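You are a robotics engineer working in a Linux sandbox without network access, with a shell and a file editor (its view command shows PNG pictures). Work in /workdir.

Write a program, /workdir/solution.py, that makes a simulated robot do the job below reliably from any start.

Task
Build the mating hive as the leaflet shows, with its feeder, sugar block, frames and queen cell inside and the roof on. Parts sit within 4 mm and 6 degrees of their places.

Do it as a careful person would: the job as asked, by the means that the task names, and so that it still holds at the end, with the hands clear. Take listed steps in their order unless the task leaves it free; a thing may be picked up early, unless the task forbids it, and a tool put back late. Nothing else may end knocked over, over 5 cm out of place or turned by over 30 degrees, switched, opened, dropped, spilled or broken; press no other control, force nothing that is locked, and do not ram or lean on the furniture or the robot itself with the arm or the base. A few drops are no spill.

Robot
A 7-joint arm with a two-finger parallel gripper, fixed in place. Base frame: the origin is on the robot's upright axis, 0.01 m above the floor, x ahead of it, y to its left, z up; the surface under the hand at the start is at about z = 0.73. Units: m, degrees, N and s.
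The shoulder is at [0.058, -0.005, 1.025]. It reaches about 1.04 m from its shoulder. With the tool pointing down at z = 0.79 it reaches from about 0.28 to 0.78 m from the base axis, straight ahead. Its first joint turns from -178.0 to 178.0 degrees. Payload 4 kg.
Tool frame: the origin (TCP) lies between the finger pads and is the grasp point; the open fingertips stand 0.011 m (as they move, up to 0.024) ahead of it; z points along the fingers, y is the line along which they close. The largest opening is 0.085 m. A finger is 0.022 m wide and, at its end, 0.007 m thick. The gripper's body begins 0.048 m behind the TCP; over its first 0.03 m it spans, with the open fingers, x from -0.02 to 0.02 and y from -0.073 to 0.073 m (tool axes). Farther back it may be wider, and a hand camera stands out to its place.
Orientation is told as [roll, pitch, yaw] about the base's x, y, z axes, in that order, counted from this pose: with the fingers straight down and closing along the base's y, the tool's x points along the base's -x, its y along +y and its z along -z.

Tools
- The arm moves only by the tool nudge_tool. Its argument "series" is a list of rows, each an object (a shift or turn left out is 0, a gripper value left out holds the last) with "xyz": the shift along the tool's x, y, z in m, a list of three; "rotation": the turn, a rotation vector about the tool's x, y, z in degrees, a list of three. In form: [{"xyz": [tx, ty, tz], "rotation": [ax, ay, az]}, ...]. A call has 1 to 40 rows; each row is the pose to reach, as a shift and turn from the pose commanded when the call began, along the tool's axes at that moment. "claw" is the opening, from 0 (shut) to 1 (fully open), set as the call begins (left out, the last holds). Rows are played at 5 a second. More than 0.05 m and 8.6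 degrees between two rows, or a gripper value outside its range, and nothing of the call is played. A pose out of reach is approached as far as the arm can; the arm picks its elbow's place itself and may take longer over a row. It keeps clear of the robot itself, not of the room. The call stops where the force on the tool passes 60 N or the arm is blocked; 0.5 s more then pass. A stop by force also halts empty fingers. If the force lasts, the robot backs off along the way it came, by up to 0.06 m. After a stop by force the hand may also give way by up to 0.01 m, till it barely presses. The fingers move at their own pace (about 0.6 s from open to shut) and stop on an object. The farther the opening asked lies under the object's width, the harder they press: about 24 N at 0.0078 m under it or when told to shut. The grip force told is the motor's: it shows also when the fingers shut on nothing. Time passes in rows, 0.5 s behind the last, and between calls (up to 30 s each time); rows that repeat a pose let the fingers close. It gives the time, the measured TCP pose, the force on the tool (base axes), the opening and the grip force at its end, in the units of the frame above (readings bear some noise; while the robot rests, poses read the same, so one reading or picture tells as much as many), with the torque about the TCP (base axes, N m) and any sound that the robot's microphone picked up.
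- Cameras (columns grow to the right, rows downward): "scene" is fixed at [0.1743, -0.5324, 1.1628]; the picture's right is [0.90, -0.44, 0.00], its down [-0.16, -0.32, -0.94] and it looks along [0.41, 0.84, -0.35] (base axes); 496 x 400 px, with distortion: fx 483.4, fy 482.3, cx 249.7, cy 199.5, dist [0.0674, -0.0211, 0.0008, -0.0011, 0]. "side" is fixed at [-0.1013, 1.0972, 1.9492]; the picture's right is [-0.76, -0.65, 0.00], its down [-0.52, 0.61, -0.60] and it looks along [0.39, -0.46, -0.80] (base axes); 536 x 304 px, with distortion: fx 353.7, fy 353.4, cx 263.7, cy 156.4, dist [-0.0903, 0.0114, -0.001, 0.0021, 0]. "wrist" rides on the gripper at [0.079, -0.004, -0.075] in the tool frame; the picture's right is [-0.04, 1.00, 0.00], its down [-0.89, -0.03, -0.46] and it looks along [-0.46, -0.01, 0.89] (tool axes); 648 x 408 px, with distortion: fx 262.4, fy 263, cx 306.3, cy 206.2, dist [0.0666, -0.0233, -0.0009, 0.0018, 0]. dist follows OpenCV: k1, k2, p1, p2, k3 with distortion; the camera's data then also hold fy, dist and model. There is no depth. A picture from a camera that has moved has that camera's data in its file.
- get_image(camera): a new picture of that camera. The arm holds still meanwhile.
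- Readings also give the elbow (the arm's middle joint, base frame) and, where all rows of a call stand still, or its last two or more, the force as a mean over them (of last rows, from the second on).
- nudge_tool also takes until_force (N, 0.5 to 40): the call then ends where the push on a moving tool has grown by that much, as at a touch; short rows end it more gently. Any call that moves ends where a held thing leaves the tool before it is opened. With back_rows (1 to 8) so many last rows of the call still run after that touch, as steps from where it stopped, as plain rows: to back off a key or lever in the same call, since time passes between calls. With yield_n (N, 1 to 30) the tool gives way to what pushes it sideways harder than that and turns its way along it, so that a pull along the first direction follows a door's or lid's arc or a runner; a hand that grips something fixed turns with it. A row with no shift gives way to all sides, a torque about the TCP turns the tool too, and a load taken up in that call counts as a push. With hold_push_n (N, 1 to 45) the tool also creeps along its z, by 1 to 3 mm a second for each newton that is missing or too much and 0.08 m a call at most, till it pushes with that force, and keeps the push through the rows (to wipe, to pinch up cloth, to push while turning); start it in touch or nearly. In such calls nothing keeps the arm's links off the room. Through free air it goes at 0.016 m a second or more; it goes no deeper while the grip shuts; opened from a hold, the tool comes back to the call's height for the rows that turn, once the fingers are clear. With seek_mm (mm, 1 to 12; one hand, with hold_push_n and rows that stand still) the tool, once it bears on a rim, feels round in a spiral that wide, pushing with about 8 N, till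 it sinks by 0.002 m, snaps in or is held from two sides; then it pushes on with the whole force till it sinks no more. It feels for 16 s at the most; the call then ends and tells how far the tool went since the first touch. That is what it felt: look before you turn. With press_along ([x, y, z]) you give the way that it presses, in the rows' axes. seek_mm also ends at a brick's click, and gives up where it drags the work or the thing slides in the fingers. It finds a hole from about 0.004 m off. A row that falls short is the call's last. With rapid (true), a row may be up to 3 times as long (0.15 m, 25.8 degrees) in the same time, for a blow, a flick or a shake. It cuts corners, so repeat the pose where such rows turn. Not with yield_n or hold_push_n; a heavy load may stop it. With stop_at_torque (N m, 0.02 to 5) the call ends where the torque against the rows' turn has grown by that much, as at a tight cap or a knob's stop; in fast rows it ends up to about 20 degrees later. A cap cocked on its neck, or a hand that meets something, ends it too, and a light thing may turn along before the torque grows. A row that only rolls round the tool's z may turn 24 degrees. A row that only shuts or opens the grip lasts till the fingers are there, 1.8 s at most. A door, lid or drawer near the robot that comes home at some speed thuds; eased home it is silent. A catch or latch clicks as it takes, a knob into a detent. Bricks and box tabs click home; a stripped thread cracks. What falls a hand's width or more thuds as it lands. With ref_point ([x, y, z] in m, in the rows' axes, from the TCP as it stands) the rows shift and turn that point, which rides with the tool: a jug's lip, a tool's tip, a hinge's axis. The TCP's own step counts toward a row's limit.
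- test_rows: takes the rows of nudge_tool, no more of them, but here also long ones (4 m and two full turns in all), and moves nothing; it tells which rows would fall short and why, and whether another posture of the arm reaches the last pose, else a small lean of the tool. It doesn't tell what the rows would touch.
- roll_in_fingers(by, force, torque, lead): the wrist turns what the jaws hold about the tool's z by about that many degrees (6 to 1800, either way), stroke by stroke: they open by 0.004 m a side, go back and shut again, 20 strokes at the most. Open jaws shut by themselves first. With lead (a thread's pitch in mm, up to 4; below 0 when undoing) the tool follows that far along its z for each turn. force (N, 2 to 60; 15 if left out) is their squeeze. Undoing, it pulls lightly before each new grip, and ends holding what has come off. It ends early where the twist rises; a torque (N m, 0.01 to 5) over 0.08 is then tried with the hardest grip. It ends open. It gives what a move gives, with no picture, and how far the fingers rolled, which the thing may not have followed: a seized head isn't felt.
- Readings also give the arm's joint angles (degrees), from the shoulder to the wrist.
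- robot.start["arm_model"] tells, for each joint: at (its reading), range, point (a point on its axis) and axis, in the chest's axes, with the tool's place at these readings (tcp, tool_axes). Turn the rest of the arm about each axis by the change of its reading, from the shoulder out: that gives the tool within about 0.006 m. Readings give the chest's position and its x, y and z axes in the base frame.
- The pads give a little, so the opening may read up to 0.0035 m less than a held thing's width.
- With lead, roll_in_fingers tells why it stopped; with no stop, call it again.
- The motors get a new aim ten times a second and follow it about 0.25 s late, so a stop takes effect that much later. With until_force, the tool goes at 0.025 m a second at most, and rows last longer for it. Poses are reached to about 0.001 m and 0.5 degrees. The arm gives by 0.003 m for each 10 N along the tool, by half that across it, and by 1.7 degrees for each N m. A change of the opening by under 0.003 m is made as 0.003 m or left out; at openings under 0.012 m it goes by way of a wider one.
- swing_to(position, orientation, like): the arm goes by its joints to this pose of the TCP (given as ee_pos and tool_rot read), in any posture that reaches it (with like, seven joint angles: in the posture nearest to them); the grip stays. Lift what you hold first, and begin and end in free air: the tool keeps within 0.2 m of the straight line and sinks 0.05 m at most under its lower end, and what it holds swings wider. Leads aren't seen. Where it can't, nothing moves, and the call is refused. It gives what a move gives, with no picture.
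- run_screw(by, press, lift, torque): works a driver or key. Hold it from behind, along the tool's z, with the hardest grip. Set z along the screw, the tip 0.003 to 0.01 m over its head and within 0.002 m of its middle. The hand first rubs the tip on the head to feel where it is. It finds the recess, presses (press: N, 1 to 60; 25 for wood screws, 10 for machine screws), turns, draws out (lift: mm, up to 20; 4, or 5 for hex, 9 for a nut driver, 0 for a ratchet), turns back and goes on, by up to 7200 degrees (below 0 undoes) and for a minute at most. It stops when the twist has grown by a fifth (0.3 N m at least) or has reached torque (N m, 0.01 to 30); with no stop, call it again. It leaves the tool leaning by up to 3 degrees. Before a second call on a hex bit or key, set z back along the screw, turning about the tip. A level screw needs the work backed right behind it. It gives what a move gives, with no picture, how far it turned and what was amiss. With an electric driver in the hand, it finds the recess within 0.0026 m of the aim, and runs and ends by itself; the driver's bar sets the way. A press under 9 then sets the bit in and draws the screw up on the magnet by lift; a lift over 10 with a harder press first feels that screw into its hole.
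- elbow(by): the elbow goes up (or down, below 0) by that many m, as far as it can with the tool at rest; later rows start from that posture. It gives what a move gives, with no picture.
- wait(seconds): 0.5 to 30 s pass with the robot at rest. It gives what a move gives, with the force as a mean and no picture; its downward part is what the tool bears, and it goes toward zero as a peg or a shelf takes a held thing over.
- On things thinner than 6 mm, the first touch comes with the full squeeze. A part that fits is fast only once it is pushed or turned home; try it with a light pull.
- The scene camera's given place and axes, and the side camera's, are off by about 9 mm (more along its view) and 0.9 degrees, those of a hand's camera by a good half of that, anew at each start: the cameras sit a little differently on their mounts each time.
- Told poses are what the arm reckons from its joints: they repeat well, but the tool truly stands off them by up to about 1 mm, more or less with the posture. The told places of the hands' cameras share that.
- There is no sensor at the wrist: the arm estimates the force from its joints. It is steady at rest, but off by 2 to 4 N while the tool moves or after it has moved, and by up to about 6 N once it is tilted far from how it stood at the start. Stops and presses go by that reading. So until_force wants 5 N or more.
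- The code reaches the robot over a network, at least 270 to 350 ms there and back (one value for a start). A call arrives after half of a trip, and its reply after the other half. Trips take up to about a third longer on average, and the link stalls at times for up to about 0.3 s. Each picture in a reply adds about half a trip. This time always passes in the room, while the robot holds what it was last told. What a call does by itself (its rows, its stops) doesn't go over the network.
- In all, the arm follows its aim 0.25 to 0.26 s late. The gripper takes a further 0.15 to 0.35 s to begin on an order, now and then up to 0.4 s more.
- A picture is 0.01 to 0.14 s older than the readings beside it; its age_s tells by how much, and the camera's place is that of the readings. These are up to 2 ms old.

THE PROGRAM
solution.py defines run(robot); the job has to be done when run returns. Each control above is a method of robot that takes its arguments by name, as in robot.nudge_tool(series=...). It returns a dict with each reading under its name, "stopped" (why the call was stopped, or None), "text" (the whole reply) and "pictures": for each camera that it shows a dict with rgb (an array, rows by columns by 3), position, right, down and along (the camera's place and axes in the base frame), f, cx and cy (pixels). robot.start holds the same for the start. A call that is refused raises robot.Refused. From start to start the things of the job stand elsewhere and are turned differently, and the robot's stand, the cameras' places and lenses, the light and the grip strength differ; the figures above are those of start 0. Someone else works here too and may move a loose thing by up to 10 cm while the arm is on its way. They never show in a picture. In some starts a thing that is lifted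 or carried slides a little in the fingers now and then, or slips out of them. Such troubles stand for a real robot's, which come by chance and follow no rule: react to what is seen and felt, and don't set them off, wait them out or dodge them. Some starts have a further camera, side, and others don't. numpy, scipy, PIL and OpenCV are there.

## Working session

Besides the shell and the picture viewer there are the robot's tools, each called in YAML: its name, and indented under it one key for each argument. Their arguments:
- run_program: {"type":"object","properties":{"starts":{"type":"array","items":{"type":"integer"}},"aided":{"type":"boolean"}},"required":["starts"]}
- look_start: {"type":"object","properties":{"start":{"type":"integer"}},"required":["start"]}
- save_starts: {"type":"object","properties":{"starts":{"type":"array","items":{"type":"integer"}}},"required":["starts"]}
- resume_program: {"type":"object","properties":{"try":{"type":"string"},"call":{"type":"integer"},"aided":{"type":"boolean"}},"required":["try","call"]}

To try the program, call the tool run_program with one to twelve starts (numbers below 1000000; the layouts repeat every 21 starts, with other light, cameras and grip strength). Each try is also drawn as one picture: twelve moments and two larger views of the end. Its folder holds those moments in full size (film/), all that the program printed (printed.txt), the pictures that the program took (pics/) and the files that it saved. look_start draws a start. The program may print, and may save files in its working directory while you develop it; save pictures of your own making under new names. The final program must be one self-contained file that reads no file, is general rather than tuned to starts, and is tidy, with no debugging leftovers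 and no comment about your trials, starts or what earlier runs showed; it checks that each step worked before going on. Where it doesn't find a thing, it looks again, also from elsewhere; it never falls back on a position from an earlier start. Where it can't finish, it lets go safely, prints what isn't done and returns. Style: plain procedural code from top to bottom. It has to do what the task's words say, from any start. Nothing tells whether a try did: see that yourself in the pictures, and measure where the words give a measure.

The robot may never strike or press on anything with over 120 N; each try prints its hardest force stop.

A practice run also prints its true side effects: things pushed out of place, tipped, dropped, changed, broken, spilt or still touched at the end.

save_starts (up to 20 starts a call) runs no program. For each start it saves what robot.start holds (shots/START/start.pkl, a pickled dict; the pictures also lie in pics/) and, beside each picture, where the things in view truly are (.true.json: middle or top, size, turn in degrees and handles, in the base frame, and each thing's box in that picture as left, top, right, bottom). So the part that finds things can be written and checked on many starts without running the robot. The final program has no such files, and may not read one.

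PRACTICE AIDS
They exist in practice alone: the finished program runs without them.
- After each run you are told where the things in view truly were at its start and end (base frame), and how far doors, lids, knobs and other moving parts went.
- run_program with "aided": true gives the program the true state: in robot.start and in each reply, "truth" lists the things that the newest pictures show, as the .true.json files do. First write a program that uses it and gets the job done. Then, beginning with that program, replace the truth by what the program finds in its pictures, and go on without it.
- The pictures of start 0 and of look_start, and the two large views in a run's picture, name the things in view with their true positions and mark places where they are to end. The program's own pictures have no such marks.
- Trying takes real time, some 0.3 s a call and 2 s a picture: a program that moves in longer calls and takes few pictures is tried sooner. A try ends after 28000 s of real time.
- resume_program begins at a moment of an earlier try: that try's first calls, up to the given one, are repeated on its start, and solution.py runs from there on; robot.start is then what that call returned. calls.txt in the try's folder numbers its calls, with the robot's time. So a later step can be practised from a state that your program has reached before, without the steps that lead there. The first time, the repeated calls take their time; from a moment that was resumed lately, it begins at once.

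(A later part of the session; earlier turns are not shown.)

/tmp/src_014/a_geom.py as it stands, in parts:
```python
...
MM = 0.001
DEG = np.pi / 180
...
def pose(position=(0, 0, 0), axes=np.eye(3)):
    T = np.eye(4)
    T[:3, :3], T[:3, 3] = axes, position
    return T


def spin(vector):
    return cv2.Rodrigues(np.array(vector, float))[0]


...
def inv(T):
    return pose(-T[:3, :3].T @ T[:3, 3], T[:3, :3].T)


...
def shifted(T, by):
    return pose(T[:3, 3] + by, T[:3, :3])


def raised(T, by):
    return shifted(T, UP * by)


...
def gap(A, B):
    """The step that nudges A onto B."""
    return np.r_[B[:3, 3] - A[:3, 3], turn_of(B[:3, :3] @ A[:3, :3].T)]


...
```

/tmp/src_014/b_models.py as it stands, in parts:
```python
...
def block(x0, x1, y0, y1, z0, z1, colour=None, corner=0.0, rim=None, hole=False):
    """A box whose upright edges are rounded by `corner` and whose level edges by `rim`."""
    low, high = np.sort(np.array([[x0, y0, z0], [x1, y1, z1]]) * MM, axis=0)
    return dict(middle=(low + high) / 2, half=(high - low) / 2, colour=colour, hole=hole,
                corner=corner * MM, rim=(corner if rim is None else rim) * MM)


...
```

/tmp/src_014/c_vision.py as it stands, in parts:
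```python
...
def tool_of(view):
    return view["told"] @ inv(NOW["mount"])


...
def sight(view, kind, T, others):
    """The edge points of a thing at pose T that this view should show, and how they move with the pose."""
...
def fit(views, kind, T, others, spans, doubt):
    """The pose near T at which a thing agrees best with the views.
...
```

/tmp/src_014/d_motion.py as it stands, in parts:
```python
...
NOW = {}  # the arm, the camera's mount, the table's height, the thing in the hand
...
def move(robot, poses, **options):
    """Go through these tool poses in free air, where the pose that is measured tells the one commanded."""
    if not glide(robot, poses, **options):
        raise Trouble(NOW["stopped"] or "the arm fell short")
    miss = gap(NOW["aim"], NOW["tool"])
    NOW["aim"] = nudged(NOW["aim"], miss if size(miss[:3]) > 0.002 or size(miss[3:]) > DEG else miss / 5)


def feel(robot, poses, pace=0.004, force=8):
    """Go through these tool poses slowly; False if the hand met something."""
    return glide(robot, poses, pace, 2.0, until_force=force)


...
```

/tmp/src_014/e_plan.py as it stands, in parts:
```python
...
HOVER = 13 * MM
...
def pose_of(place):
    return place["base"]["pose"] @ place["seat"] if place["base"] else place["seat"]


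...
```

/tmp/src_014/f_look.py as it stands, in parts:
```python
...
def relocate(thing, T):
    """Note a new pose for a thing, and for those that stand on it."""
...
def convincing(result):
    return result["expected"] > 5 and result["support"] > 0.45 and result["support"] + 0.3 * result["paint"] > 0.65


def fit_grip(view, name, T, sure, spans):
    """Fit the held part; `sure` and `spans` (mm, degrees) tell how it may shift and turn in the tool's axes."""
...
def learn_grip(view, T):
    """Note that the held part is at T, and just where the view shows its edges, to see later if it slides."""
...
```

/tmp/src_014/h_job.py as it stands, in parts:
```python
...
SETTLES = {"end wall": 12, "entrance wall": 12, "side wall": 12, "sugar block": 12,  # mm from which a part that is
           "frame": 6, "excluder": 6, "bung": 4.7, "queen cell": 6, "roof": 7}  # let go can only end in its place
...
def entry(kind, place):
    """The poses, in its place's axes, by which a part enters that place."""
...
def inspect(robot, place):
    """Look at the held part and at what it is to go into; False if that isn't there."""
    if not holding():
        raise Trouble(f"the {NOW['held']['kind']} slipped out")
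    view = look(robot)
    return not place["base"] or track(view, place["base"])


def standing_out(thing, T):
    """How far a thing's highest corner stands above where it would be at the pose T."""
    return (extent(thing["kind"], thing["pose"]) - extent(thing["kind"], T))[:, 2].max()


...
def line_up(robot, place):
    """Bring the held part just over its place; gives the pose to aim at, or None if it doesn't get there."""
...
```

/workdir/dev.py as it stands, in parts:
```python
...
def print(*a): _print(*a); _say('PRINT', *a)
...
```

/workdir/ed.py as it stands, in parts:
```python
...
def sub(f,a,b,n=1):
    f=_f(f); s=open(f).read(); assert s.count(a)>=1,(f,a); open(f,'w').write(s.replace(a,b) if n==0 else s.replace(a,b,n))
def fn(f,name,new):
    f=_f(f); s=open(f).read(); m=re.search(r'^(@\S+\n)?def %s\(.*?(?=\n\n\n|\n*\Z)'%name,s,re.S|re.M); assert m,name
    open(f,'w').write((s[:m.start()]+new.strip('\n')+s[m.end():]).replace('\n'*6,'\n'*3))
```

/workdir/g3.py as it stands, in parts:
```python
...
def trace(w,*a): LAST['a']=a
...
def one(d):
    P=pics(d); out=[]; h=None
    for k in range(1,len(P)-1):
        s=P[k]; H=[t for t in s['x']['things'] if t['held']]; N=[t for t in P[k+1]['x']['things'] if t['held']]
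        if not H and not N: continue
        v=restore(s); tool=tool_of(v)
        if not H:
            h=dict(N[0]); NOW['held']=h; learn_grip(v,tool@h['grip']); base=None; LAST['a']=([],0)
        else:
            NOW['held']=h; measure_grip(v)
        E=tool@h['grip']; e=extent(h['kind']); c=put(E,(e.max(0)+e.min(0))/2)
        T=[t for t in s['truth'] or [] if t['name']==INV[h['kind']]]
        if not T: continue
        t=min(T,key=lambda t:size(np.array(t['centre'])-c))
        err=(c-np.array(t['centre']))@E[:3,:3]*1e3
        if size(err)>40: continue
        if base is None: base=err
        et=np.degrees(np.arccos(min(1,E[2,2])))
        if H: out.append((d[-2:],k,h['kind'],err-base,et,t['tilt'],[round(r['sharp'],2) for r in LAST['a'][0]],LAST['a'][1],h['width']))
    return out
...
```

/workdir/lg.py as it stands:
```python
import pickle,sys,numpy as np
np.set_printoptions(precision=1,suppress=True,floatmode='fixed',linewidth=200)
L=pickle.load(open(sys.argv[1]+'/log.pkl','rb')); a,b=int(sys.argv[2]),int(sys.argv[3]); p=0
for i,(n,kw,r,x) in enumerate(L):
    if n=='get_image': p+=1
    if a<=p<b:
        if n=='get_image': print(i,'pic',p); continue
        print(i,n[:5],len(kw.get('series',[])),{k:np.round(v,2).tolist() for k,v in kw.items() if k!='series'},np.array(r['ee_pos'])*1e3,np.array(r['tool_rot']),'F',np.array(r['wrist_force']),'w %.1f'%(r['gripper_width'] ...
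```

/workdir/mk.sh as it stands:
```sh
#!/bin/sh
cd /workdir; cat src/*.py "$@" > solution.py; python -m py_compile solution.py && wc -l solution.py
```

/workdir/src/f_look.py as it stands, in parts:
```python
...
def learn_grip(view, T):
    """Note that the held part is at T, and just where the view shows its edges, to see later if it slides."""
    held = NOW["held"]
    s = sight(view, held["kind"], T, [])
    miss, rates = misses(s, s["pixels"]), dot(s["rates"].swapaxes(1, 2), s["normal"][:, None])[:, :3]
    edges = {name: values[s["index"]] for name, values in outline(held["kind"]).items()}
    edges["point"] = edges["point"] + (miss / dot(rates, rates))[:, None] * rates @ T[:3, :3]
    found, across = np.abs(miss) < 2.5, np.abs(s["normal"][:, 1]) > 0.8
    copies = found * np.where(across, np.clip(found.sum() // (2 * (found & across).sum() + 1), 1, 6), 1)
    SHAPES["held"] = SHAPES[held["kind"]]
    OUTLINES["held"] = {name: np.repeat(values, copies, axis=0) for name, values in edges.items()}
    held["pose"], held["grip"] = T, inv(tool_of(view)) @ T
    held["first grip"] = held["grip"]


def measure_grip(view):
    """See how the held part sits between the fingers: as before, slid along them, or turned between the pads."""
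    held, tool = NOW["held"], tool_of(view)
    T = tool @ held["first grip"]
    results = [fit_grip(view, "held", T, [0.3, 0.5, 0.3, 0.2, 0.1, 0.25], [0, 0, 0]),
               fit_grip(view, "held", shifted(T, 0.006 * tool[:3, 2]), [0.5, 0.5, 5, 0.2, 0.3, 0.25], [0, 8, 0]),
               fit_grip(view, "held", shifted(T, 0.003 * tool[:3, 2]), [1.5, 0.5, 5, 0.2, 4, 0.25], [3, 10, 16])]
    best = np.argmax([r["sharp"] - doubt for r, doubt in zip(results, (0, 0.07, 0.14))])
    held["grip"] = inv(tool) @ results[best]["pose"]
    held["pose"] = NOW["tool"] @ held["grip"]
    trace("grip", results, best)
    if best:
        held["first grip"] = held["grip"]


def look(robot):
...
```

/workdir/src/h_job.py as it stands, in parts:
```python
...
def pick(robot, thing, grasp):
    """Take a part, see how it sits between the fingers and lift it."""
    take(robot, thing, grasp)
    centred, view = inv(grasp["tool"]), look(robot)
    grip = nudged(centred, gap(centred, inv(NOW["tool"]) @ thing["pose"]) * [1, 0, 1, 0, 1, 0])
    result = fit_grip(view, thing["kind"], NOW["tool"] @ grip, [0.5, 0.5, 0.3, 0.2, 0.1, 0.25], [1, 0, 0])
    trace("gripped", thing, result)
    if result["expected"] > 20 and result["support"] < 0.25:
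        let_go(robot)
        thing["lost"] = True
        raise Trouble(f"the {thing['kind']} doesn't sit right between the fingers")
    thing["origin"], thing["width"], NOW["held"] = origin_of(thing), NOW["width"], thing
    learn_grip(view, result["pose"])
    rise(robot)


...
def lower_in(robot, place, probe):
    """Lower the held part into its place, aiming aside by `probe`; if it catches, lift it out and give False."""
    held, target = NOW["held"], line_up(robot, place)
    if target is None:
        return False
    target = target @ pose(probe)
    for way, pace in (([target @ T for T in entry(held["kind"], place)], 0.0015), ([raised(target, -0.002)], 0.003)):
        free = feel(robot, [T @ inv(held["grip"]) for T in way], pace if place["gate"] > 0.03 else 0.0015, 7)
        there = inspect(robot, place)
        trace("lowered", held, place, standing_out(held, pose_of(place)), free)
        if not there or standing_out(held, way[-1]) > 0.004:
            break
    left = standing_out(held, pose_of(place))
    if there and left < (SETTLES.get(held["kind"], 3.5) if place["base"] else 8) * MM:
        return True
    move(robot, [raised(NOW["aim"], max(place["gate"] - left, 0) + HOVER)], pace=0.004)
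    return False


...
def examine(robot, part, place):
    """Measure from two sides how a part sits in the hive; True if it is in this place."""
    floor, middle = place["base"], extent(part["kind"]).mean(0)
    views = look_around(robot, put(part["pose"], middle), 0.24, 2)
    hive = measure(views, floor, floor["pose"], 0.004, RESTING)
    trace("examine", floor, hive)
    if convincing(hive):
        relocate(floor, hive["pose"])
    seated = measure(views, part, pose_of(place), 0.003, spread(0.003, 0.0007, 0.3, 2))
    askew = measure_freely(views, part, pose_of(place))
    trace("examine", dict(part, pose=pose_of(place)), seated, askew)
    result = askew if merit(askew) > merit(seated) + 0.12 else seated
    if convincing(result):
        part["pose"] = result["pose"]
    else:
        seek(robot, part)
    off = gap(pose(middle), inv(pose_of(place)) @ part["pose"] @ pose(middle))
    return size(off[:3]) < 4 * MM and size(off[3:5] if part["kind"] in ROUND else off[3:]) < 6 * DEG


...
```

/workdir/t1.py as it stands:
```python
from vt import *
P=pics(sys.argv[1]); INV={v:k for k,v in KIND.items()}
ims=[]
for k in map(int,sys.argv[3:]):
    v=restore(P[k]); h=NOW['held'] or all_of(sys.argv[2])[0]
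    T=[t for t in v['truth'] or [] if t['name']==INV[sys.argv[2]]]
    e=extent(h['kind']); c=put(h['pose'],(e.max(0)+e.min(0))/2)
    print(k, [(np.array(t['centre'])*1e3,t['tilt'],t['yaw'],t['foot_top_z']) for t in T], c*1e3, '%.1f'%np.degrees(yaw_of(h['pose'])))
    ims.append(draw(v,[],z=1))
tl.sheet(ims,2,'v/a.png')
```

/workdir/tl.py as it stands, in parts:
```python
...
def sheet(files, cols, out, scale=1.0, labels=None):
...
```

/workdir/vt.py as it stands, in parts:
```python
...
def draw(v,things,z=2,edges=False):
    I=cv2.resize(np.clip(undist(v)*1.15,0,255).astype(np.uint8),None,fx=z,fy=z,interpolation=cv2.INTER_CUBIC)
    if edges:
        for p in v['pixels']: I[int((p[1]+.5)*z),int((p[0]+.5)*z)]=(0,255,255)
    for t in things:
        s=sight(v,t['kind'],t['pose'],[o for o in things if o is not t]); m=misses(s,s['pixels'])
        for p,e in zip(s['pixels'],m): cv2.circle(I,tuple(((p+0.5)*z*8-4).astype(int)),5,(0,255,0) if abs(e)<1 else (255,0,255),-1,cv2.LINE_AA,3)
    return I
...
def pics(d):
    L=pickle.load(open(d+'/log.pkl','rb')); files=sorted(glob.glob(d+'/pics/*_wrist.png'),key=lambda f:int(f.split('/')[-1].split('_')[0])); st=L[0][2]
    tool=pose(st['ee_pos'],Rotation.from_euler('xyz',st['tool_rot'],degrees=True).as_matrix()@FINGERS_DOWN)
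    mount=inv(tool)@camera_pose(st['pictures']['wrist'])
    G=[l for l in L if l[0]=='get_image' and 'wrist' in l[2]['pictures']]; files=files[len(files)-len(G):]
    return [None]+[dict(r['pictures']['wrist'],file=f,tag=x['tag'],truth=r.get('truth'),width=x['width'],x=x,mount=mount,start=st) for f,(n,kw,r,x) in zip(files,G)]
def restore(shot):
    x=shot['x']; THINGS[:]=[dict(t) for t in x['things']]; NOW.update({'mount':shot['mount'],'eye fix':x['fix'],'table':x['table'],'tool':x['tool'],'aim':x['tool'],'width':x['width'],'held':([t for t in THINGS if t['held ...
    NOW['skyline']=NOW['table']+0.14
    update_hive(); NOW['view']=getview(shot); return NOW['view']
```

```bash
cd /workdir && cat ed.py && python - <<'E'
from ed import *
fn('f','fit_grip','''def fit_grip(view, name, T, fingers, sure, spans):
    """Fit the held part; `sure` and `spans` (mm, degrees) tell how it may shift and turn in the axes of `fingers`."""
    axes, units = fingers[:3, :3], np.repeat([MM, DEG], 3)
    lever = np.block([[axes, np.cross(axes.T, T[:3, 3] - fingers[:3, 3]).T], [np.zeros((3, 3)), axes]])
    steps = np.diag(spans * units)[np.argsort(spans)[3:]]
    return fit([view], name, T, [], steps @ lever.T, lever @ np.diag((sure * units) ** 2) @ lever.T)
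''')
sub('f','''    held["first grip"] = held["grip"]


def measure_grip''','''    held["first grip"] = held["grip"]
    held["plumb"] = pose(axes=spin([0, np.arctan2(*-tool_of(view)[2, [0, 2]]), 0]))


def measure_grip''')
fn('f','measure_grip','''def measure_grip(view):
    """See how the held part sits between the fingers: as before, slid down, or turned between the pads."""
    held, tool = NOW["held"], tool_of(view)
    T, plumb, twist = tool @ held["first grip"], tool @ held["plumb"], held["width"] / 0.025
    results = [fit_grip(view, "held", shifted(T, down * MM * plumb[:3, 2]), plumb, sure, spans) for down, sure, spans in (
        (0, [0.3, 0.5, 0.3, 0.2, 0.1, 0.25], [0, 0, 0, 0, 0, 0]),
        (5, [0.4, 0.5, 5, 0.2, 0.2, 0.25], [0, 0, 8, 0, 0, 0]),
        (2, [0.8, 0.5, 4, twist, 4, 0.5], [0, 0, 10, 2 * twist, 16, 0]))]
    best = np.argmax([r["sharp"] - doubt for r, doubt in zip(results, (0, 0.06, 0.14))])
    held["grip"] = inv(tool) @ results[best]["pose"]
    held["pose"] = NOW["tool"] @ held["grip"]
    trace("grip", results, best)
    if best:
        held["first grip"] = held["grip"]
''')
sub('h','''NOW["tool"] @ grip, [0.5, 0.5, 0.3, 0.2, 0.1, 0.25], [1, 0, 0])''','''NOW["tool"] @ grip, NOW["tool"], [0.5, 0.5, 0.3, 0.2, 0.1, 0.25], np.eye(6)[0])''')
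sub('h','''    if convincing(hive):
        relocate(floor, hive["pose"])''','''    if convincing(hive) and hive["expected"] > 80:
        relocate(floor, hive["pose"])''')
E
time python g3.py runs/01[34]_*
```

```text
import re,glob
def _f(f): return glob.glob('/workdir/src/%s_*.py'%f)[0] if len(f)==1 else f
def sub(f,a,b,n=1):
    f=_f(f); s=open(f).read(); assert s.count(a)>=1,(f,a); open(f,'w').write(s.replace(a,b) if n==0 else s.replace(a,b,n))
def fn(f,name,new):
    f=_f(f); s=open(f).read(); m=re.search(r'^(@\S+\n)?def %s\(.*?(?=\n\n\n|\n*\Z)'%name,s,re.S|re.M); assert m,name
    open(f,'w').write((s[:m.start()]+new.strip('\n')+s[m.end():]).replace('\n'*6,'\n'*3))
43 127 queen ce w20 [ 1.3 -1.5 -1.2] 0.3/1 0.56 0.59 0.61 0
43 128 queen ce w20 [ 2.2 -1.6 -2.7] 1.7/1 0.41 0.46 0.55 2
45 35 end wall w8 [ 0.6 -3.2 -0.2] 1.9/0 0.47 0.47 0.62 2
45 44 entrance w8 [-0.0  3.3 -0.5] 2.3/0 0.4 0.41 0.55 2
46 128 queen ce w20 [ 0.6 -0.8 -1.7] 1.6/0 0.4 0.42 0.55 2
44 26 sugar bl w36 [-2.1 -1.4  0.7] 0.2/0 0.87 0.87 0.87 0
44 27 sugar bl w36 [-2.0 -1.8  0.2] 0.3/0 0.91 0.91 0.91 0
44 28 sugar bl w36 [-2.3 -1.5  0.1] 0.3/0 0.85 0.85 0.85 0
44 62 side wal w8 [-2.6 -0.7 -0.0] 0.4/0 0.73 0.73 0.73 0
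44 65 side wal w8 [-2.3 -0.6  0.2] 0.1/0 0.7 0.7 0.7 0
47 16 feeder w46 [-2.3 -0.9  1.1] 0.2/0 0.49 0.59 0.56 1
47 17 feeder w46 [-2.1 -0.7  0.9] 0.0/0 0.51 0.51 0.52 0
47 48 entrance w8 [-0.5 -2.7 -2.9] 2.7/0 0.59 0.68 0.8 2
47 49 entrance w8 [-0.1 -2.4 -4.0] 0.9/2 0.76 0.69 0.76 0
47 50 entrance w8 [-0.1 -2.1 -3.8] 0.3/3 0.74 0.75 0.76 0
47 51 entrance w8 [ 0.6 -1.9 -2.2] 0.7/2 0.58 0.68 0.69 1
47 52 entrance w8 [-0.1 -1.8 -2.1] 0.7/2 0.68 0.7 0.73 0
47 53 entrance w8 [ 0.7 -2.1 -2.4] 0.3/3 0.76 0.77 0.78 0
47 54 entrance w8 [ 0.1 -2.0 -1.7] 0.7/2 0.72 0.72 0.72 0
47 55 entrance w8 [-0.1 -2.5 -2.0] 0.7/2 0.69 0.74 0.76 0
47 56 entrance w8 [ 0.4 -2.3 -2.1] 0.1/3 0.7 0.71 0.72 0
47 57 entrance w8 [ 0.8 -1.8 -1.8] 0.8/2 0.73 0.73 0.71 0
47 58 entrance w8 [-0.2 -1.6 -3.0] 0.8/2 0.71 0.77 0.77 1
47 59 entrance w8 [ 0.2 -2.1 -3.3] 0.1/3 0.79 0.81 0.83 0
47 60 entrance w8 [ 0.5 -2.5 -2.5] 0.8/2 0.69 0.69 0.7 0
47 61 entrance w8 [-0.3 -1.8 -2.2] 0.7/2 0.7 0.7 0.7 0
47 62 entrance w8 [ 0.0 -2.6 -3.0] 0.3/2 0.74 0.77 0.7 0
47 63 entrance w8 [ 0.4 -1.4 -2.5] 0.7/2 0.66 0.64 0.69 0
47 64 entrance w8 [-0.5 -1.9 -2.4] 0.9/2 0.74 0.74 0.75 0
47 65 entrance w8 [-0.1 -2.5 -2.8] 0.6/2 0.72 0.78 0.75 0
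47 66 entrance w8 [ 0.5 -2.5 -3.1] 0.8/2 0.56 0.65 0.65 1
47 67 entrance w8 [-0.1 -2.4 -3.0] 2.6/0 0.72 0.72 0.84 0
47 68 entrance w8 [ 0.1 -2.5 -2.9] 3.0/0 0.71 0.71 0.84 0
47 69 entrance w8 [-0.0 -2.4 -2.8] 2.8/0 0.7 0.7 0.84 0
47 96 side wal w50 [ 0.1 -0.6  0.1] 0.4/2 0.55 0.58 0.63 0
47 97 side wal w50 [-0.1 -0.1 -0.5] 0.4/2 0.49 0.53 0.61 0
47 99 side wal w50 [-0.9 -0.5 -3.0] 0.8/1 0.5 0.56 0.56 1
47 100 side wal w50 [-0.8 -0.7 -3.0] 0.2/1 0.55 0.57 0.57 0
47 101 side wal w50 [-0.7 -0.2 -2.8] 0.3/1 0.56 0.57 0.56 0
47 102 side wal w50 [-1.3 -0.4 -3.4] 0.8/1 0.53 0.54 0.66 0
47 103 side wal w50 [-1.6  0.1 -3.0] 0.7/1 0.48 0.52 0.52 0
47 205 roof w79 [-0.7  0.2  0.9] 0.3/4 0.54 0.55 0.6 0
47 206 roof w79 [-1.1  0.9  5.8] 0.7/3 0.57 0.58 0.62 0
47 207 roof w79 [-0.4  0.9  5.9] 5.1/1 0.55 0.55 0.68 0
47 208 roof w79 [0.3 0.7 5.9] 5.2/1 0.54 0.55 0.62 0
47 209 roof w79 [0.1 0.8 6.4] 5.0/1 0.55 0.56 0.64 0
48 141 queen ce w20 [-0.6 -0.1 -1.7] 0.2/3 0.54 0.61 0.64 1
48 142 queen ce w20 [-0.7 -0.0 -1.4] 0.2/3 0.52 0.55 0.55 0
48 143 queen ce w20 [-1.3  0.1 -1.1] 0.1/3 0.62 0.62 0.62 0
48 144 queen ce w20 [-1.2  0.9 -1.0] 0.2/3 0.55 0.56 0.58 0
49 57 side wal w9 [ 1.7 -2.4 -0.2] 0.2/0 0.6 0.6 0.61 0
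49 58 side wal w9 [ 1.4 -2.4 -0.1] 0.1/0 0.49 0.43 0.5 0
49 59 side wal w9 [ 1.5 -1.7 -0.3] 0.4/0 0.47 0.44 0.46 0
49 60 side wal w9 [ 1.6 -2.6  0.4] 0.3/0 0.53 0.54 0.55 0
49 80 side wal w9 [ 1.7 -1.6 -1.0] 0.4/0 0.53 0.56 0.58 0
49 81 side wal w9 [ 2.0 -1.5 -0.5] 0.4/0 0.54 0.53 0.59 0
49 135 bung w33 [ 1.5  1.7 -1.0] 0.5/1 0.53 0.54 0.58 0
49 136 bung w33 [ 1.5  1.6 -1.0] 0.5/1 0.54 0.56 0.59 0
49 143 queen ce w20 [ 2.1  0.2 -1.0] 0.2/0 0.56 0.58 0.59 0
50 65 side wal w50 [1.3 1.0 1.0] 0.2/2 0.4 0.38 0.44 0
50 66 side wal w50 [0.9 1.0 0.7] 0.4/2 0.38 0.37 0.44 0
52 67 side wal w8 [-0.1 -0.8 -2.8] 0.4/0 0.38 0.52 0.52 1
52 68 side wal w8 [-0.7 -0.8 -3.0] 0.1/0 0.55 0.56 0.6 0
52 69 side wal w8 [-0.6 -0.8 -3.3] 0.8/1 0.54 0.54 0.59 0
52 70 side wal w8 [-0.5 -0.5 -2.6] 0.1/0 0.61 0.64 0.72 0
53 36 end wall w9 [ 0.3  0.3 -2.3] 0.4/0 0.73 0.75 0.78 0
53 37 end wall w9 [ 0.2  1.1 -2.2] 0.4/1 0.63 0.65 0.75 0
53 56 side wal w50 [ 2.2 -0.8 -0.4] 8.6/9 0.67 0.67 0.67 0
53 59 side wal w50 [ 2.5 -0.8 -0.2] 0.2/0 0.5 0.5 0.52 0
53 76 side wal w8 [2.3 0.6 0.9] 0.4/0 0.53 0.53 0.55 0
53 77 side wal w8 [ 2.3 -0.3  0.7] 0.4/0 0.58 0.58 0.58 0
54 57 side wal w50 [ 0.9 -0.6  0.3] 2.5/4 0.48 0.49 0.5 0
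54 67 side wal w50 [ 0.7 -2.8 -0.6] 2.1/3 0.4 0.43 0.53 0
54 112 frame w18 [ 0.9 -0.8  0.1] 0.1/2 0.69 0.71 0.71 0
54 113 frame w18 [ 0.8 -0.8  0.2] 0.1/2 0.62 0.66 0.62 0
54 114 frame w18 [ 0.9 -0.5 -0.7] 0.1/2 0.81 0.82 0.83 0
877 76 rms [0.717, 0.777, 0.835] 0.6227002633433525 [831  36  10]
real	1m9.799s
user	2m8.583s
sys	0m4.126s
```

```bash
cd /workdir && cat > t2.py <<'E'
from vt import *
import vt; vt.trace=lambda *a:None
ims=[]
for d,ks in (('runs/014_start47',(46,47,48,49)),('runs/013_start45',(41,42,43,44))):
    P=pics(d)
    for k in ks:
        s=P[k]; H=[t for t in s['x']['things'] if t['held']]; N=[t for t in P[k+1]['x']['things'] if t['held']]
        v=restore(s); tool=tool_of(v)
        if k==ks[0]: h=dict(N[0]); NOW['held']=h; learn_grip(v,tool@h['grip']); g=h['grip']; print(bool(H))
        NOW['held']=h
        I=draw(v,[dict(kind='held',pose=tool@g)],z=5,edges=True)
        s=sight(v,'held',tool@g,[]); p=s['pixels']; u=int(p[:,0].mean()); a,b=int(p[:,1].min()),int(p[:,1].max())
        ims.append(np.vstack([I[(a-15)*5:(a+15)*5,(u-18)*5:(u+18)*5],I[(b-15)*5:(b+15)*5,(u-18)*5:(u+18)*5]]))
tl.sheet(ims,8,'v/a.png')
E
python t2.py
```

```text
False
True
```

View /workdir/v/a.png

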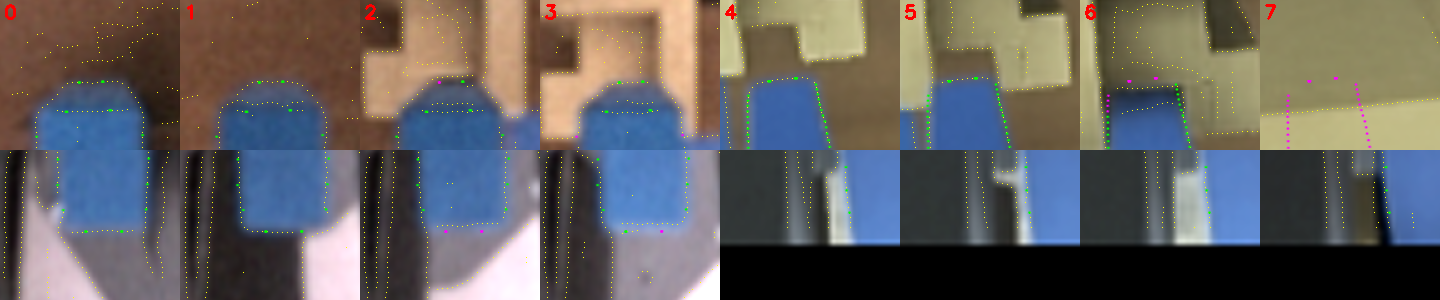

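```bash
cd /workdir && python - <<'E'
from ed import *
fn('f','measure_grip','''def measure_grip(view):
    """See how the held part sits between the fingers: as before, slid down, or turned between the pads."""
    held, tool = NOW["held"], tool_of(view)
    T, plumb, twist = tool @ held["first grip"], tool @ held["plumb"], held["width"] / 0.025
    changes = [(0.0, [0.3, 0.5, 0.3, 0.2, 0.1, 0.25], [0, 0, 0, 0, 0, 0]),
               (4 * MM, [0.4, 0.5, 2.5, 0.2, 0.2, 0.25], [0, 0, 7, 0, 0, 0]),
               (2 * MM, [0.8, 0.5, 4, twist, 4, 0.5], [0, 0, 10, 2 * twist, 16, 0])]
    results = [fit_grip(view, "held", shifted(T, down * plumb[:3, 2]), plumb, *rest) for down, *rest in changes]
    best = np.argmax(np.array([r["sharp"] for r in results]) - [0, 0.07, 0.13 if held["touched"] else 0.22])
    held["grip"] = inv(tool) @ results[best]["pose"]
    held["pose"] = NOW["tool"] @ held["grip"]
    trace("grip", results, best)
    if best:
        held["first grip"] = held["grip"]
''')
sub('f','''    held["first grip"] = held["grip"]
    held["plumb"]''','''    held["first grip"], held["touched"] = held["grip"], False
    held["plumb"]''')
sub('h','''    target = target @ pose(probe)
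''','''    target, held["touched"] = target @ pose(probe), True
''')
E
sed -i "s/            NOW\['held'\]=h; measure_grip(v)/            NOW['held']=h; h['touched']=h['touched'] or ('%d'%k in LOW); measure_grip(v)/; s/    P=pics(d); out=\[\]; h=None/    P=pics(d); out=[]; h=None; import re; LOW=re.findall(r'pic (\\\\d+)\\\\n.* lowered',open(d+'\/trace.txt').read())/" g3.py; python g3.py runs/01[34]_* | awk '{k=$1 $3; if(k!=l) print; l=k}'; ./mk.sh dev.py
```

```text
43 127 queen ce w20 [ 1.4 -1.5 -1.3] 0.3/1 0.56 0.6 0.61 0
45 35 end wall w8 [ 0.6 -3.2 -0.2] 1.9/0 0.47 0.48 0.62 2
45 44 entrance w8 [-0.0  3.3 -0.6] 2.3/0 0.4 0.41 0.54 2
46 128 queen ce w20 [ 0.6 -0.8 -1.7] 1.6/0 0.4 0.43 0.55 2
44 26 sugar bl w36 [-2.1 -1.4  0.7] 0.2/0 0.87 0.87 0.87 0
44 62 side wal w8 [-2.6 -0.7 -0.0] 0.4/0 0.73 0.73 0.73 0
47 16 feeder w46 [-2.0 -1.2 -0.2] 0.3/0 0.49 0.54 0.56 0
47 58 entrance w8 [-0.2 -1.5 -2.9] 0.3/2 0.6 0.7 0.77 2
47 205 roof w79 [-0.7  0.2  0.9] 0.3/4 0.54 0.55 0.6 0
48 141 queen ce w20 [-0.7 -0.1 -1.8] 0.2/3 0.54 0.62 0.64 1
49 57 side wal w9 [ 1.7 -2.4 -0.2] 0.2/0 0.6 0.61 0.61 0
49 135 bung w33 [ 1.5  1.7 -1.0] 0.5/1 0.53 0.55 0.58 0
49 143 queen ce w20 [ 2.1  0.2 -1.0] 0.2/0 0.56 0.58 0.59 0
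50 65 side wal w50 [1.3 1.0 1.0] 0.2/2 0.4 0.37 0.44 0
53 36 end wall w9 [ 0.3  0.3 -2.3] 0.4/0 0.73 0.75 0.78 0
53 56 side wal w50 [ 2.2 -0.8 -0.4] 8.6/9 0.67 0.67 0.67 0
54 112 frame w18 [ 0.9 -0.8  0.1] 0.1/2 0.69 0.71 0.71 0
877 49 rms [0.712, 0.721, 0.715] 0.5659371769693528 [832  30  15]
1818 solution.py
```

```bash
cd /workdir && awk '/PLAN \(.roof/{p=1} p' runs/014_start49/trace.txt | grep -v "track floor 0.00" | cut -c1-170 | head -24; echo; awk '/PLAN \(.cover/{p=1} /PLACED cover/{p=0} p' runs/014_start47/trace.txt | grep -v "track \|confirm\|guesses" | cut -c1-200 | head -24
```

```text
 434 1044.6 PLAN ('roof', 0, 0, 108.4) cost 1.9 width 79.0 tilt 10  q [  1.7  53.5  25.1  31.5 -20.1  97.4 -45.7]
 437 1051.3   confirm roof 0.99/189/1.00 [ 0.1 -0.4  0.3 -0.1 -0.1 -0.1] pic 148
 440 1057.4   track roof 0.99/229/1.00 [ 0.1  0.0 -0.2 -0.0 -0.0  0.0] pic 149
 442 1064.7  closed 79.9 of 79.0 F [0.3 0.0 1.7]
 443 1064.7   gripped roof 0.83/219/1.00 [-0.1  0.0 -0.3 -0.0 -0.0  0.0] pic 150
 446 1073.8   grip 203 0.76 0.76 0.76  pic 151
 446 1073.8   confirm floor 0.86/131/1.00 [ 0.6 -0.5  1.1  0.0  0.0 -0.1] pic 151
 449 1078.8   grip 203 0.76 0.76 0.76  pic 152
 449 1078.8  aim [ 0.1  0.1 -0.0  0.0  0.0  0.1] arm [ 0.6 -0.1 -0.4  0.0  0.0  0.2] F [ 1.6 -1.3 -1.7]
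 451 1085.9   grip 203 0.78 0.78 0.78  pic 153
 451 1085.9  lowered, left 16.2 STOP [ 1.3  1.3 13.2  2.0 -0.1  0.1] arm [ 1.5 -1.4 -0.8  0.0 -0.1  0.1] F [ 4.7 -0.9 -4.5]
 455 1093.1   grip 203 0.76 0.76 0.76  pic 154
 455 1093.1   confirm floor 0.82/130/1.00 [-0.1 -0.6  0.3  0.0 -0.0  0.1] pic 154
 458 1098.5   grip 203 0.77 0.77 0.77  pic 155
 458 1098.5  aim [ 0.1  0.1  0.0 -0.0  0.0  0.0] arm [ 0.5  0.1 -0.5 -0.0  0.0  0.1] F [-0.1 -0.1 -1.6]
 460 1105.5   grip 203 0.79 0.79 0.79  pic 156
 460 1105.5  lowered, left 16.5 STOP [ 1.1  1.1 13.1  2.3  0.1 -0.0] arm [ 1.1 -0.9 -1.1 -0.2  0.1 -0.0] F [ 5.1 -1.8 -6.1]
 464 1112.1   grip 203 0.76 0.76 0.76  pic 157
 464 1112.1   confirm floor 0.72/133/1.00 [ 0.2 -0.3  0.4  0.0 -0.0  0.0] pic 157
 467 1116.9   grip 203 0.76 0.76 0.76  pic 158
 467 1116.9  aim [ 0.0  0.1 -0.0 -0.0  0.0  0.1] arm [ 0.1 -0.5 -0.1  0.1 -0.1  0.1] F [ 0.5  0.3 -1.2]
 469 1124.0   grip 203 0.79 0.79 0.79  pic 159
 469 1124.0  lowered, left 15.4 STOP [ 1.2  0.7 13.1  1.6 -0.0  0.1] arm [ 0.0 -1.6 -1.0 -0.4  0.0  0.1] F [ 3.9 -1.6 -4.0]
 473 1130.3   grip 203 0.75 0.75 0.75  pic 160

 412  923.3 PLAN ('cover', 0, 0, 116) cost 14.8 width 50.2 tilt 0 PARK q [-28.3  39.6 -16.2  83.3 -30.8  43.5  90.8]
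 421  950.7  closed 50.0 of 50.2 F [-1.7  0.2  0.8]
 422  950.7   gripped cover 0.81/269/1.00 [ 0.3  0.2 -0.1 -0.1  0.0  0.4] pic 144
 423  954.3 !! nudge_tool stopped in row 13: the held thing left the tool; the commanded pose is now the measured one ['heard: thud']
 423  954.3 PRINT cover: stopped in row 13: the held thing left the tool; the commanded pose is now the measured one; trying again
 432  972.4 SOUGHT cover 0.81/512/1.00 [  -0.6   -0.1 -128.0    0.7    1.8    0.1] tilt 0  true [(array([ 0.7, -0.8, -1.9]), 0)] pic 147
 432  972.4 PLAN ('cover', 0, 0, 116) cost 15.0 width 50.2 tilt 0 PARK q [-69.3  33.2 -23.7 101.7 -48.2  31.3 140.7]
 441 1002.9  closed 50.0 of 50.2 F [-0.4  0.2 -0.6]
 442 1002.9   gripped cover 0.81/268/1.00 [ 0.2  0.0  0.0 -0.0  0.1 -0.0] pic 150
 443 1006.2 !! nudge_tool stopped in row 10: the held thing left the tool; the commanded pose is now the measured one []
 443 1006.2 PRINT cover: stopped in row 10: the held thing left the tool; the commanded pose is now the measured one; trying again
 452 1025.2 SOUGHT cover 0.80/513/1.00 [ -1.0  -0.6 -96.0   0.3   0.6   0.1] tilt 0  true [(array([ 0.4, -0.7, -2.2]), 0)] pic 153
 452 1025.2 PLAN ('cover', 0, 0, 116) cost 15.0 width 50.2 tilt 0 PARK q [-61.9  31.5 -12.7 102.2 -56.6  35.6 146.7]
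 461 1057.3  closed 50.0 of 50.2 F [-0.6  0.9  1.8]
 462 1057.3   gripped cover 0.80/270/1.00 [ 0.4 -0.1 -0.2 -0.0  0.1  0.0] pic 156
 466 1075.8   grip 262 0.67 0.67 0.67  pic 157
 466 1075.8  aim [-0.1 -0.1 -0.0 -0.0 -0.0 -0.0] arm [ 0.3 -0.2  0.2 -0.2  0.0 -0.0] F [ 0.1 -1.3 -0.1]
 468 1080.2   grip 262 0.63 0.63 0.61  pic 158
 468 1080.2  lowered, left 2.0 free [-0.0 -0.2  1.8 -0.2 -0.0 -0.0] arm [ 0.3 -0.3  0.9 -0.2  0.0 -0.0] F [ 0.3 -0.1 -1.3]
 470 1082.2   grip 262 0.54 0.53 0.61  pic 159
 470 1082.2  lowered, left -0.1 free [ 0.1 -0.3 -0.5 -0.1  0.1  0.0] arm [ 0.4 -0.3  1.5 -0.2  0.1 -0.0] F [-0.9 -0.5  0.5]
 472 1088.6 PLAN ('cover', 0, 0, 116) cost 0.9 width 50.2 tilt 5  q [-32.8  61.2 -11.5  31.4  10.0  87.9  26.8]
 480 1106.2  closed 50.0 of 50.2 F [-0.2 -0.3  1.3]
 481 1106.2   gripped cover 0.75/270/1.00 [ 0.8  0.1  0.1 -0.0 -0.1  0.1] pic 162
```

```bash
cd /workdir && for f in runs/0[01]*/trace.txt; do awk -v f=$f '/PLAN/{p=$0; sub(/.*PLAN \(/,"",p); sub(/, -?[0-9.]+, .*\) cost [0-9.]+/,"",p); sub(/ q .*/,"",p); n++} /!!.*left the tool/{r=$0; sub(/.*row /,"",r); sub(/:.*/,"",r); print substr(f,6,11), p, "row", r, "t", $2}' $f; done; cat runs/0[01]*/trace.txt | grep -c gripped; python t1.py runs/014_start49 roof 151 152 153 156; python lg.py runs/014_start49 152 154
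```

```text
010_start3/ 'sugar block' width 37.0 tilt 0  row 7 t 140.4
012_start5/ 'sugar block' width 37.0 tilt 45 PARK row 11 t 132.3
012_start7/ 'feeder' width 47.2 tilt 0  row 7 t 78.5
013_start46 'roof' width 20.2 tilt 0  row 4 t 1002.7
014_start47 'cover' width 50.2 tilt 0 PARK row 13 t 954.3
014_start47 'cover' width 50.2 tilt 0 PARK row 10 t 1006.2
014_start47 'cover' width 50.2 tilt 5  row 7 t 1108.7
014_start48 'cover' width 50.2 tilt 0  row 7 t 740.2
014_start48 'queen cell' width 21.0 tilt 15  row 6 t 923.5
014_start49 'side wall' width 50.4 tilt 15  row 6 t 455.1
014_start51 'entrance wall' width 9.2 tilt 0  row 18 t 309.5
014_start54 'frame' width 18.2 tilt 0  row 6 t 654.9
014_start54 'cover' width 16.0 tilt 0  row 10 t 934.1
205
151 [(array([ 646., -111.,  928.]), 1, 75.0, [0.894, 0.961])] [ 643.97 -112.21  929.09] 74.8
152 [(array([ 705., -111.,  900.]), 1, 75.0, [0.866, 0.933])] [ 703.69 -112.23  900.36] 75.0
153 [(array([ 705., -111.,  886.]), 3, 75.0, [0.85, 0.923])] [ 704.2  -111.72  887.35] 74.8
156 [(array([ 705., -111.,  887.]), 3, 75.0, [0.85, 0.923])] [ 704.05 -111.6   887.55] 74.8
449 pic 152
450 nudge 31 {'until_force': 7} [ 704.4 -111.5  913.1] [ -0.4   7.6 164.8] F [ 4.7 -0.9 -4.5] w 79.9 g 34.2  stopped in row 27: the force on the tool
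451 pic 153
452 nudge 4 {} [ 701.8 -112.4  926.9] [ -0.4   7.6 164.8] F [ 1.7  0.1 -4.8] w 79.9 g 33.4  
453 nudge 5 {} [ 702.1 -112.7  958.4] [ -0.4   7.6 164.8] F [ 0.4 -0.7 -5.0] w 79.9 g 34.0  
454 nudge 2 {} [ 643.1 -112.6  955.4] [ -0.3   9.6 164.9] F [ 1.1  0.5 -3.1] w 79.9 g 33.7  
```

View /workdir/v/a.png

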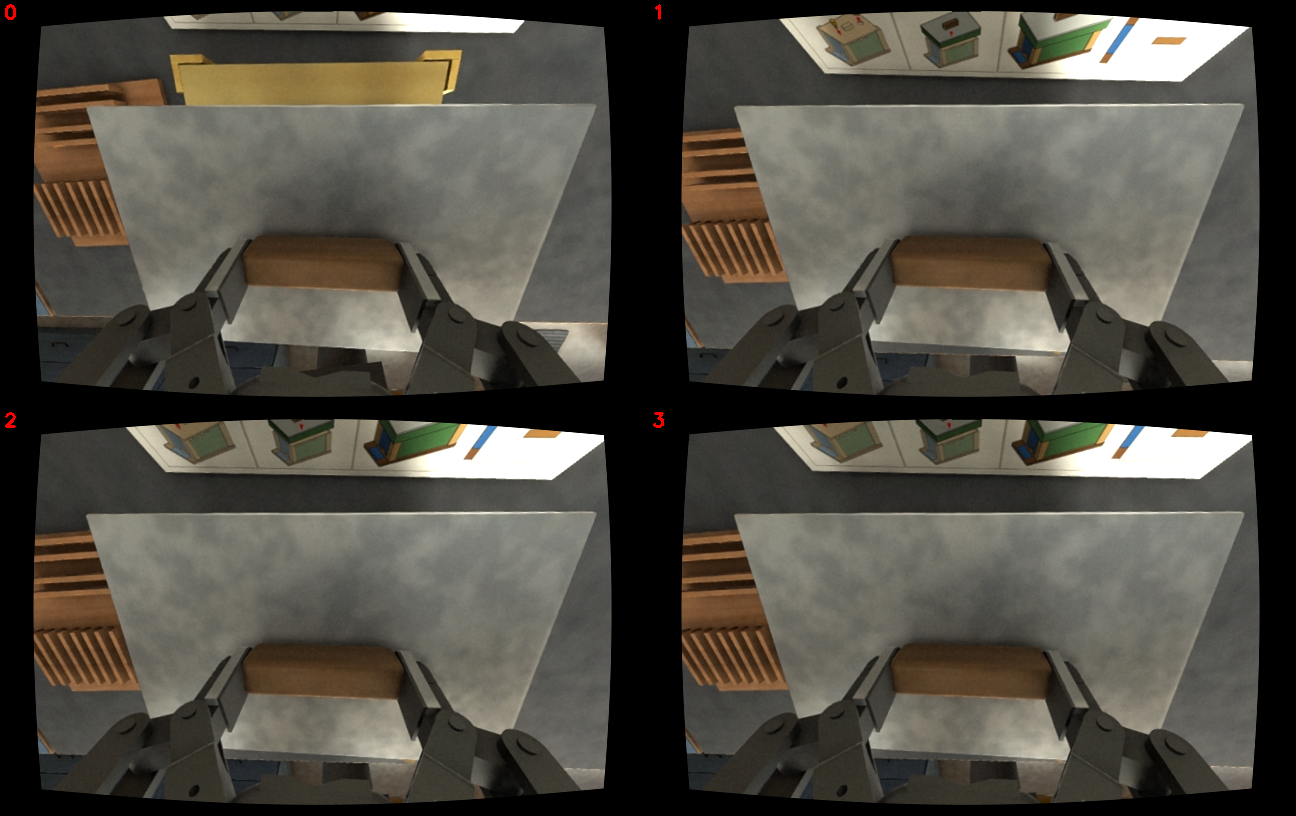

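```bash
cd /workdir && python - <<'E'
from ed import *
fn('h','lower_in','''def thread_in(robot, way):
    """Feel along these tool poses; where a guide stops the hand sideways, go on from there."""
    short = np.zeros(3)
    for T in way:
        sideways = abs(gap(NOW["aim"], T)[2]) < 0.5 * MM
        if not feel(robot, [shifted(T, short)], 0.0015, 7):
            trace("met", sideways, gap(T, NOW["aim"])[:3] * 1e3, NOW["force"])
            if not sideways:
                return
            short = gap(T, NOW["aim"])[:3] * [1, 1, 0]


def lower_in(robot, place, probe):
    """Lower the held part into its place, aiming aside by `probe`; if it catches, lift it out and give False."""
    held, target = NOW["held"], line_up(robot, place)
    if target is None:
        return False
    target, held["touched"] = target @ pose(probe), True
    way = [target @ T for T in entry(held["kind"], place)]
    thread_in(robot, [T @ inv(held["grip"]) for T in way])
    there = inspect(robot, place)
    trace("lowered", held, place, standing_out(held, pose_of(place)), not NOW["stopped"])
    if there and standing_out(held, way[-1]) < 0.004:
        feel(robot, [raised(target, -0.002) @ inv(held["grip"])], 0.003 if place["gate"] > 0.03 else 0.0015, 7)
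        there = inspect(robot, place)
        trace("lowered", held, place, standing_out(held, pose_of(place)), not NOW["stopped"])
    left = standing_out(held, pose_of(place))
    if there and left < (SETTLES.get(held["kind"], 3.5) if place["base"] else 8) * MM:
        return True
    move(robot, [raised(NOW["aim"], max(place["gate"] - left, 0) + HOVER)], pace=0.004)
    return False
''')
E
./mk.sh dev.py
```

```text
1832 solution.py
```

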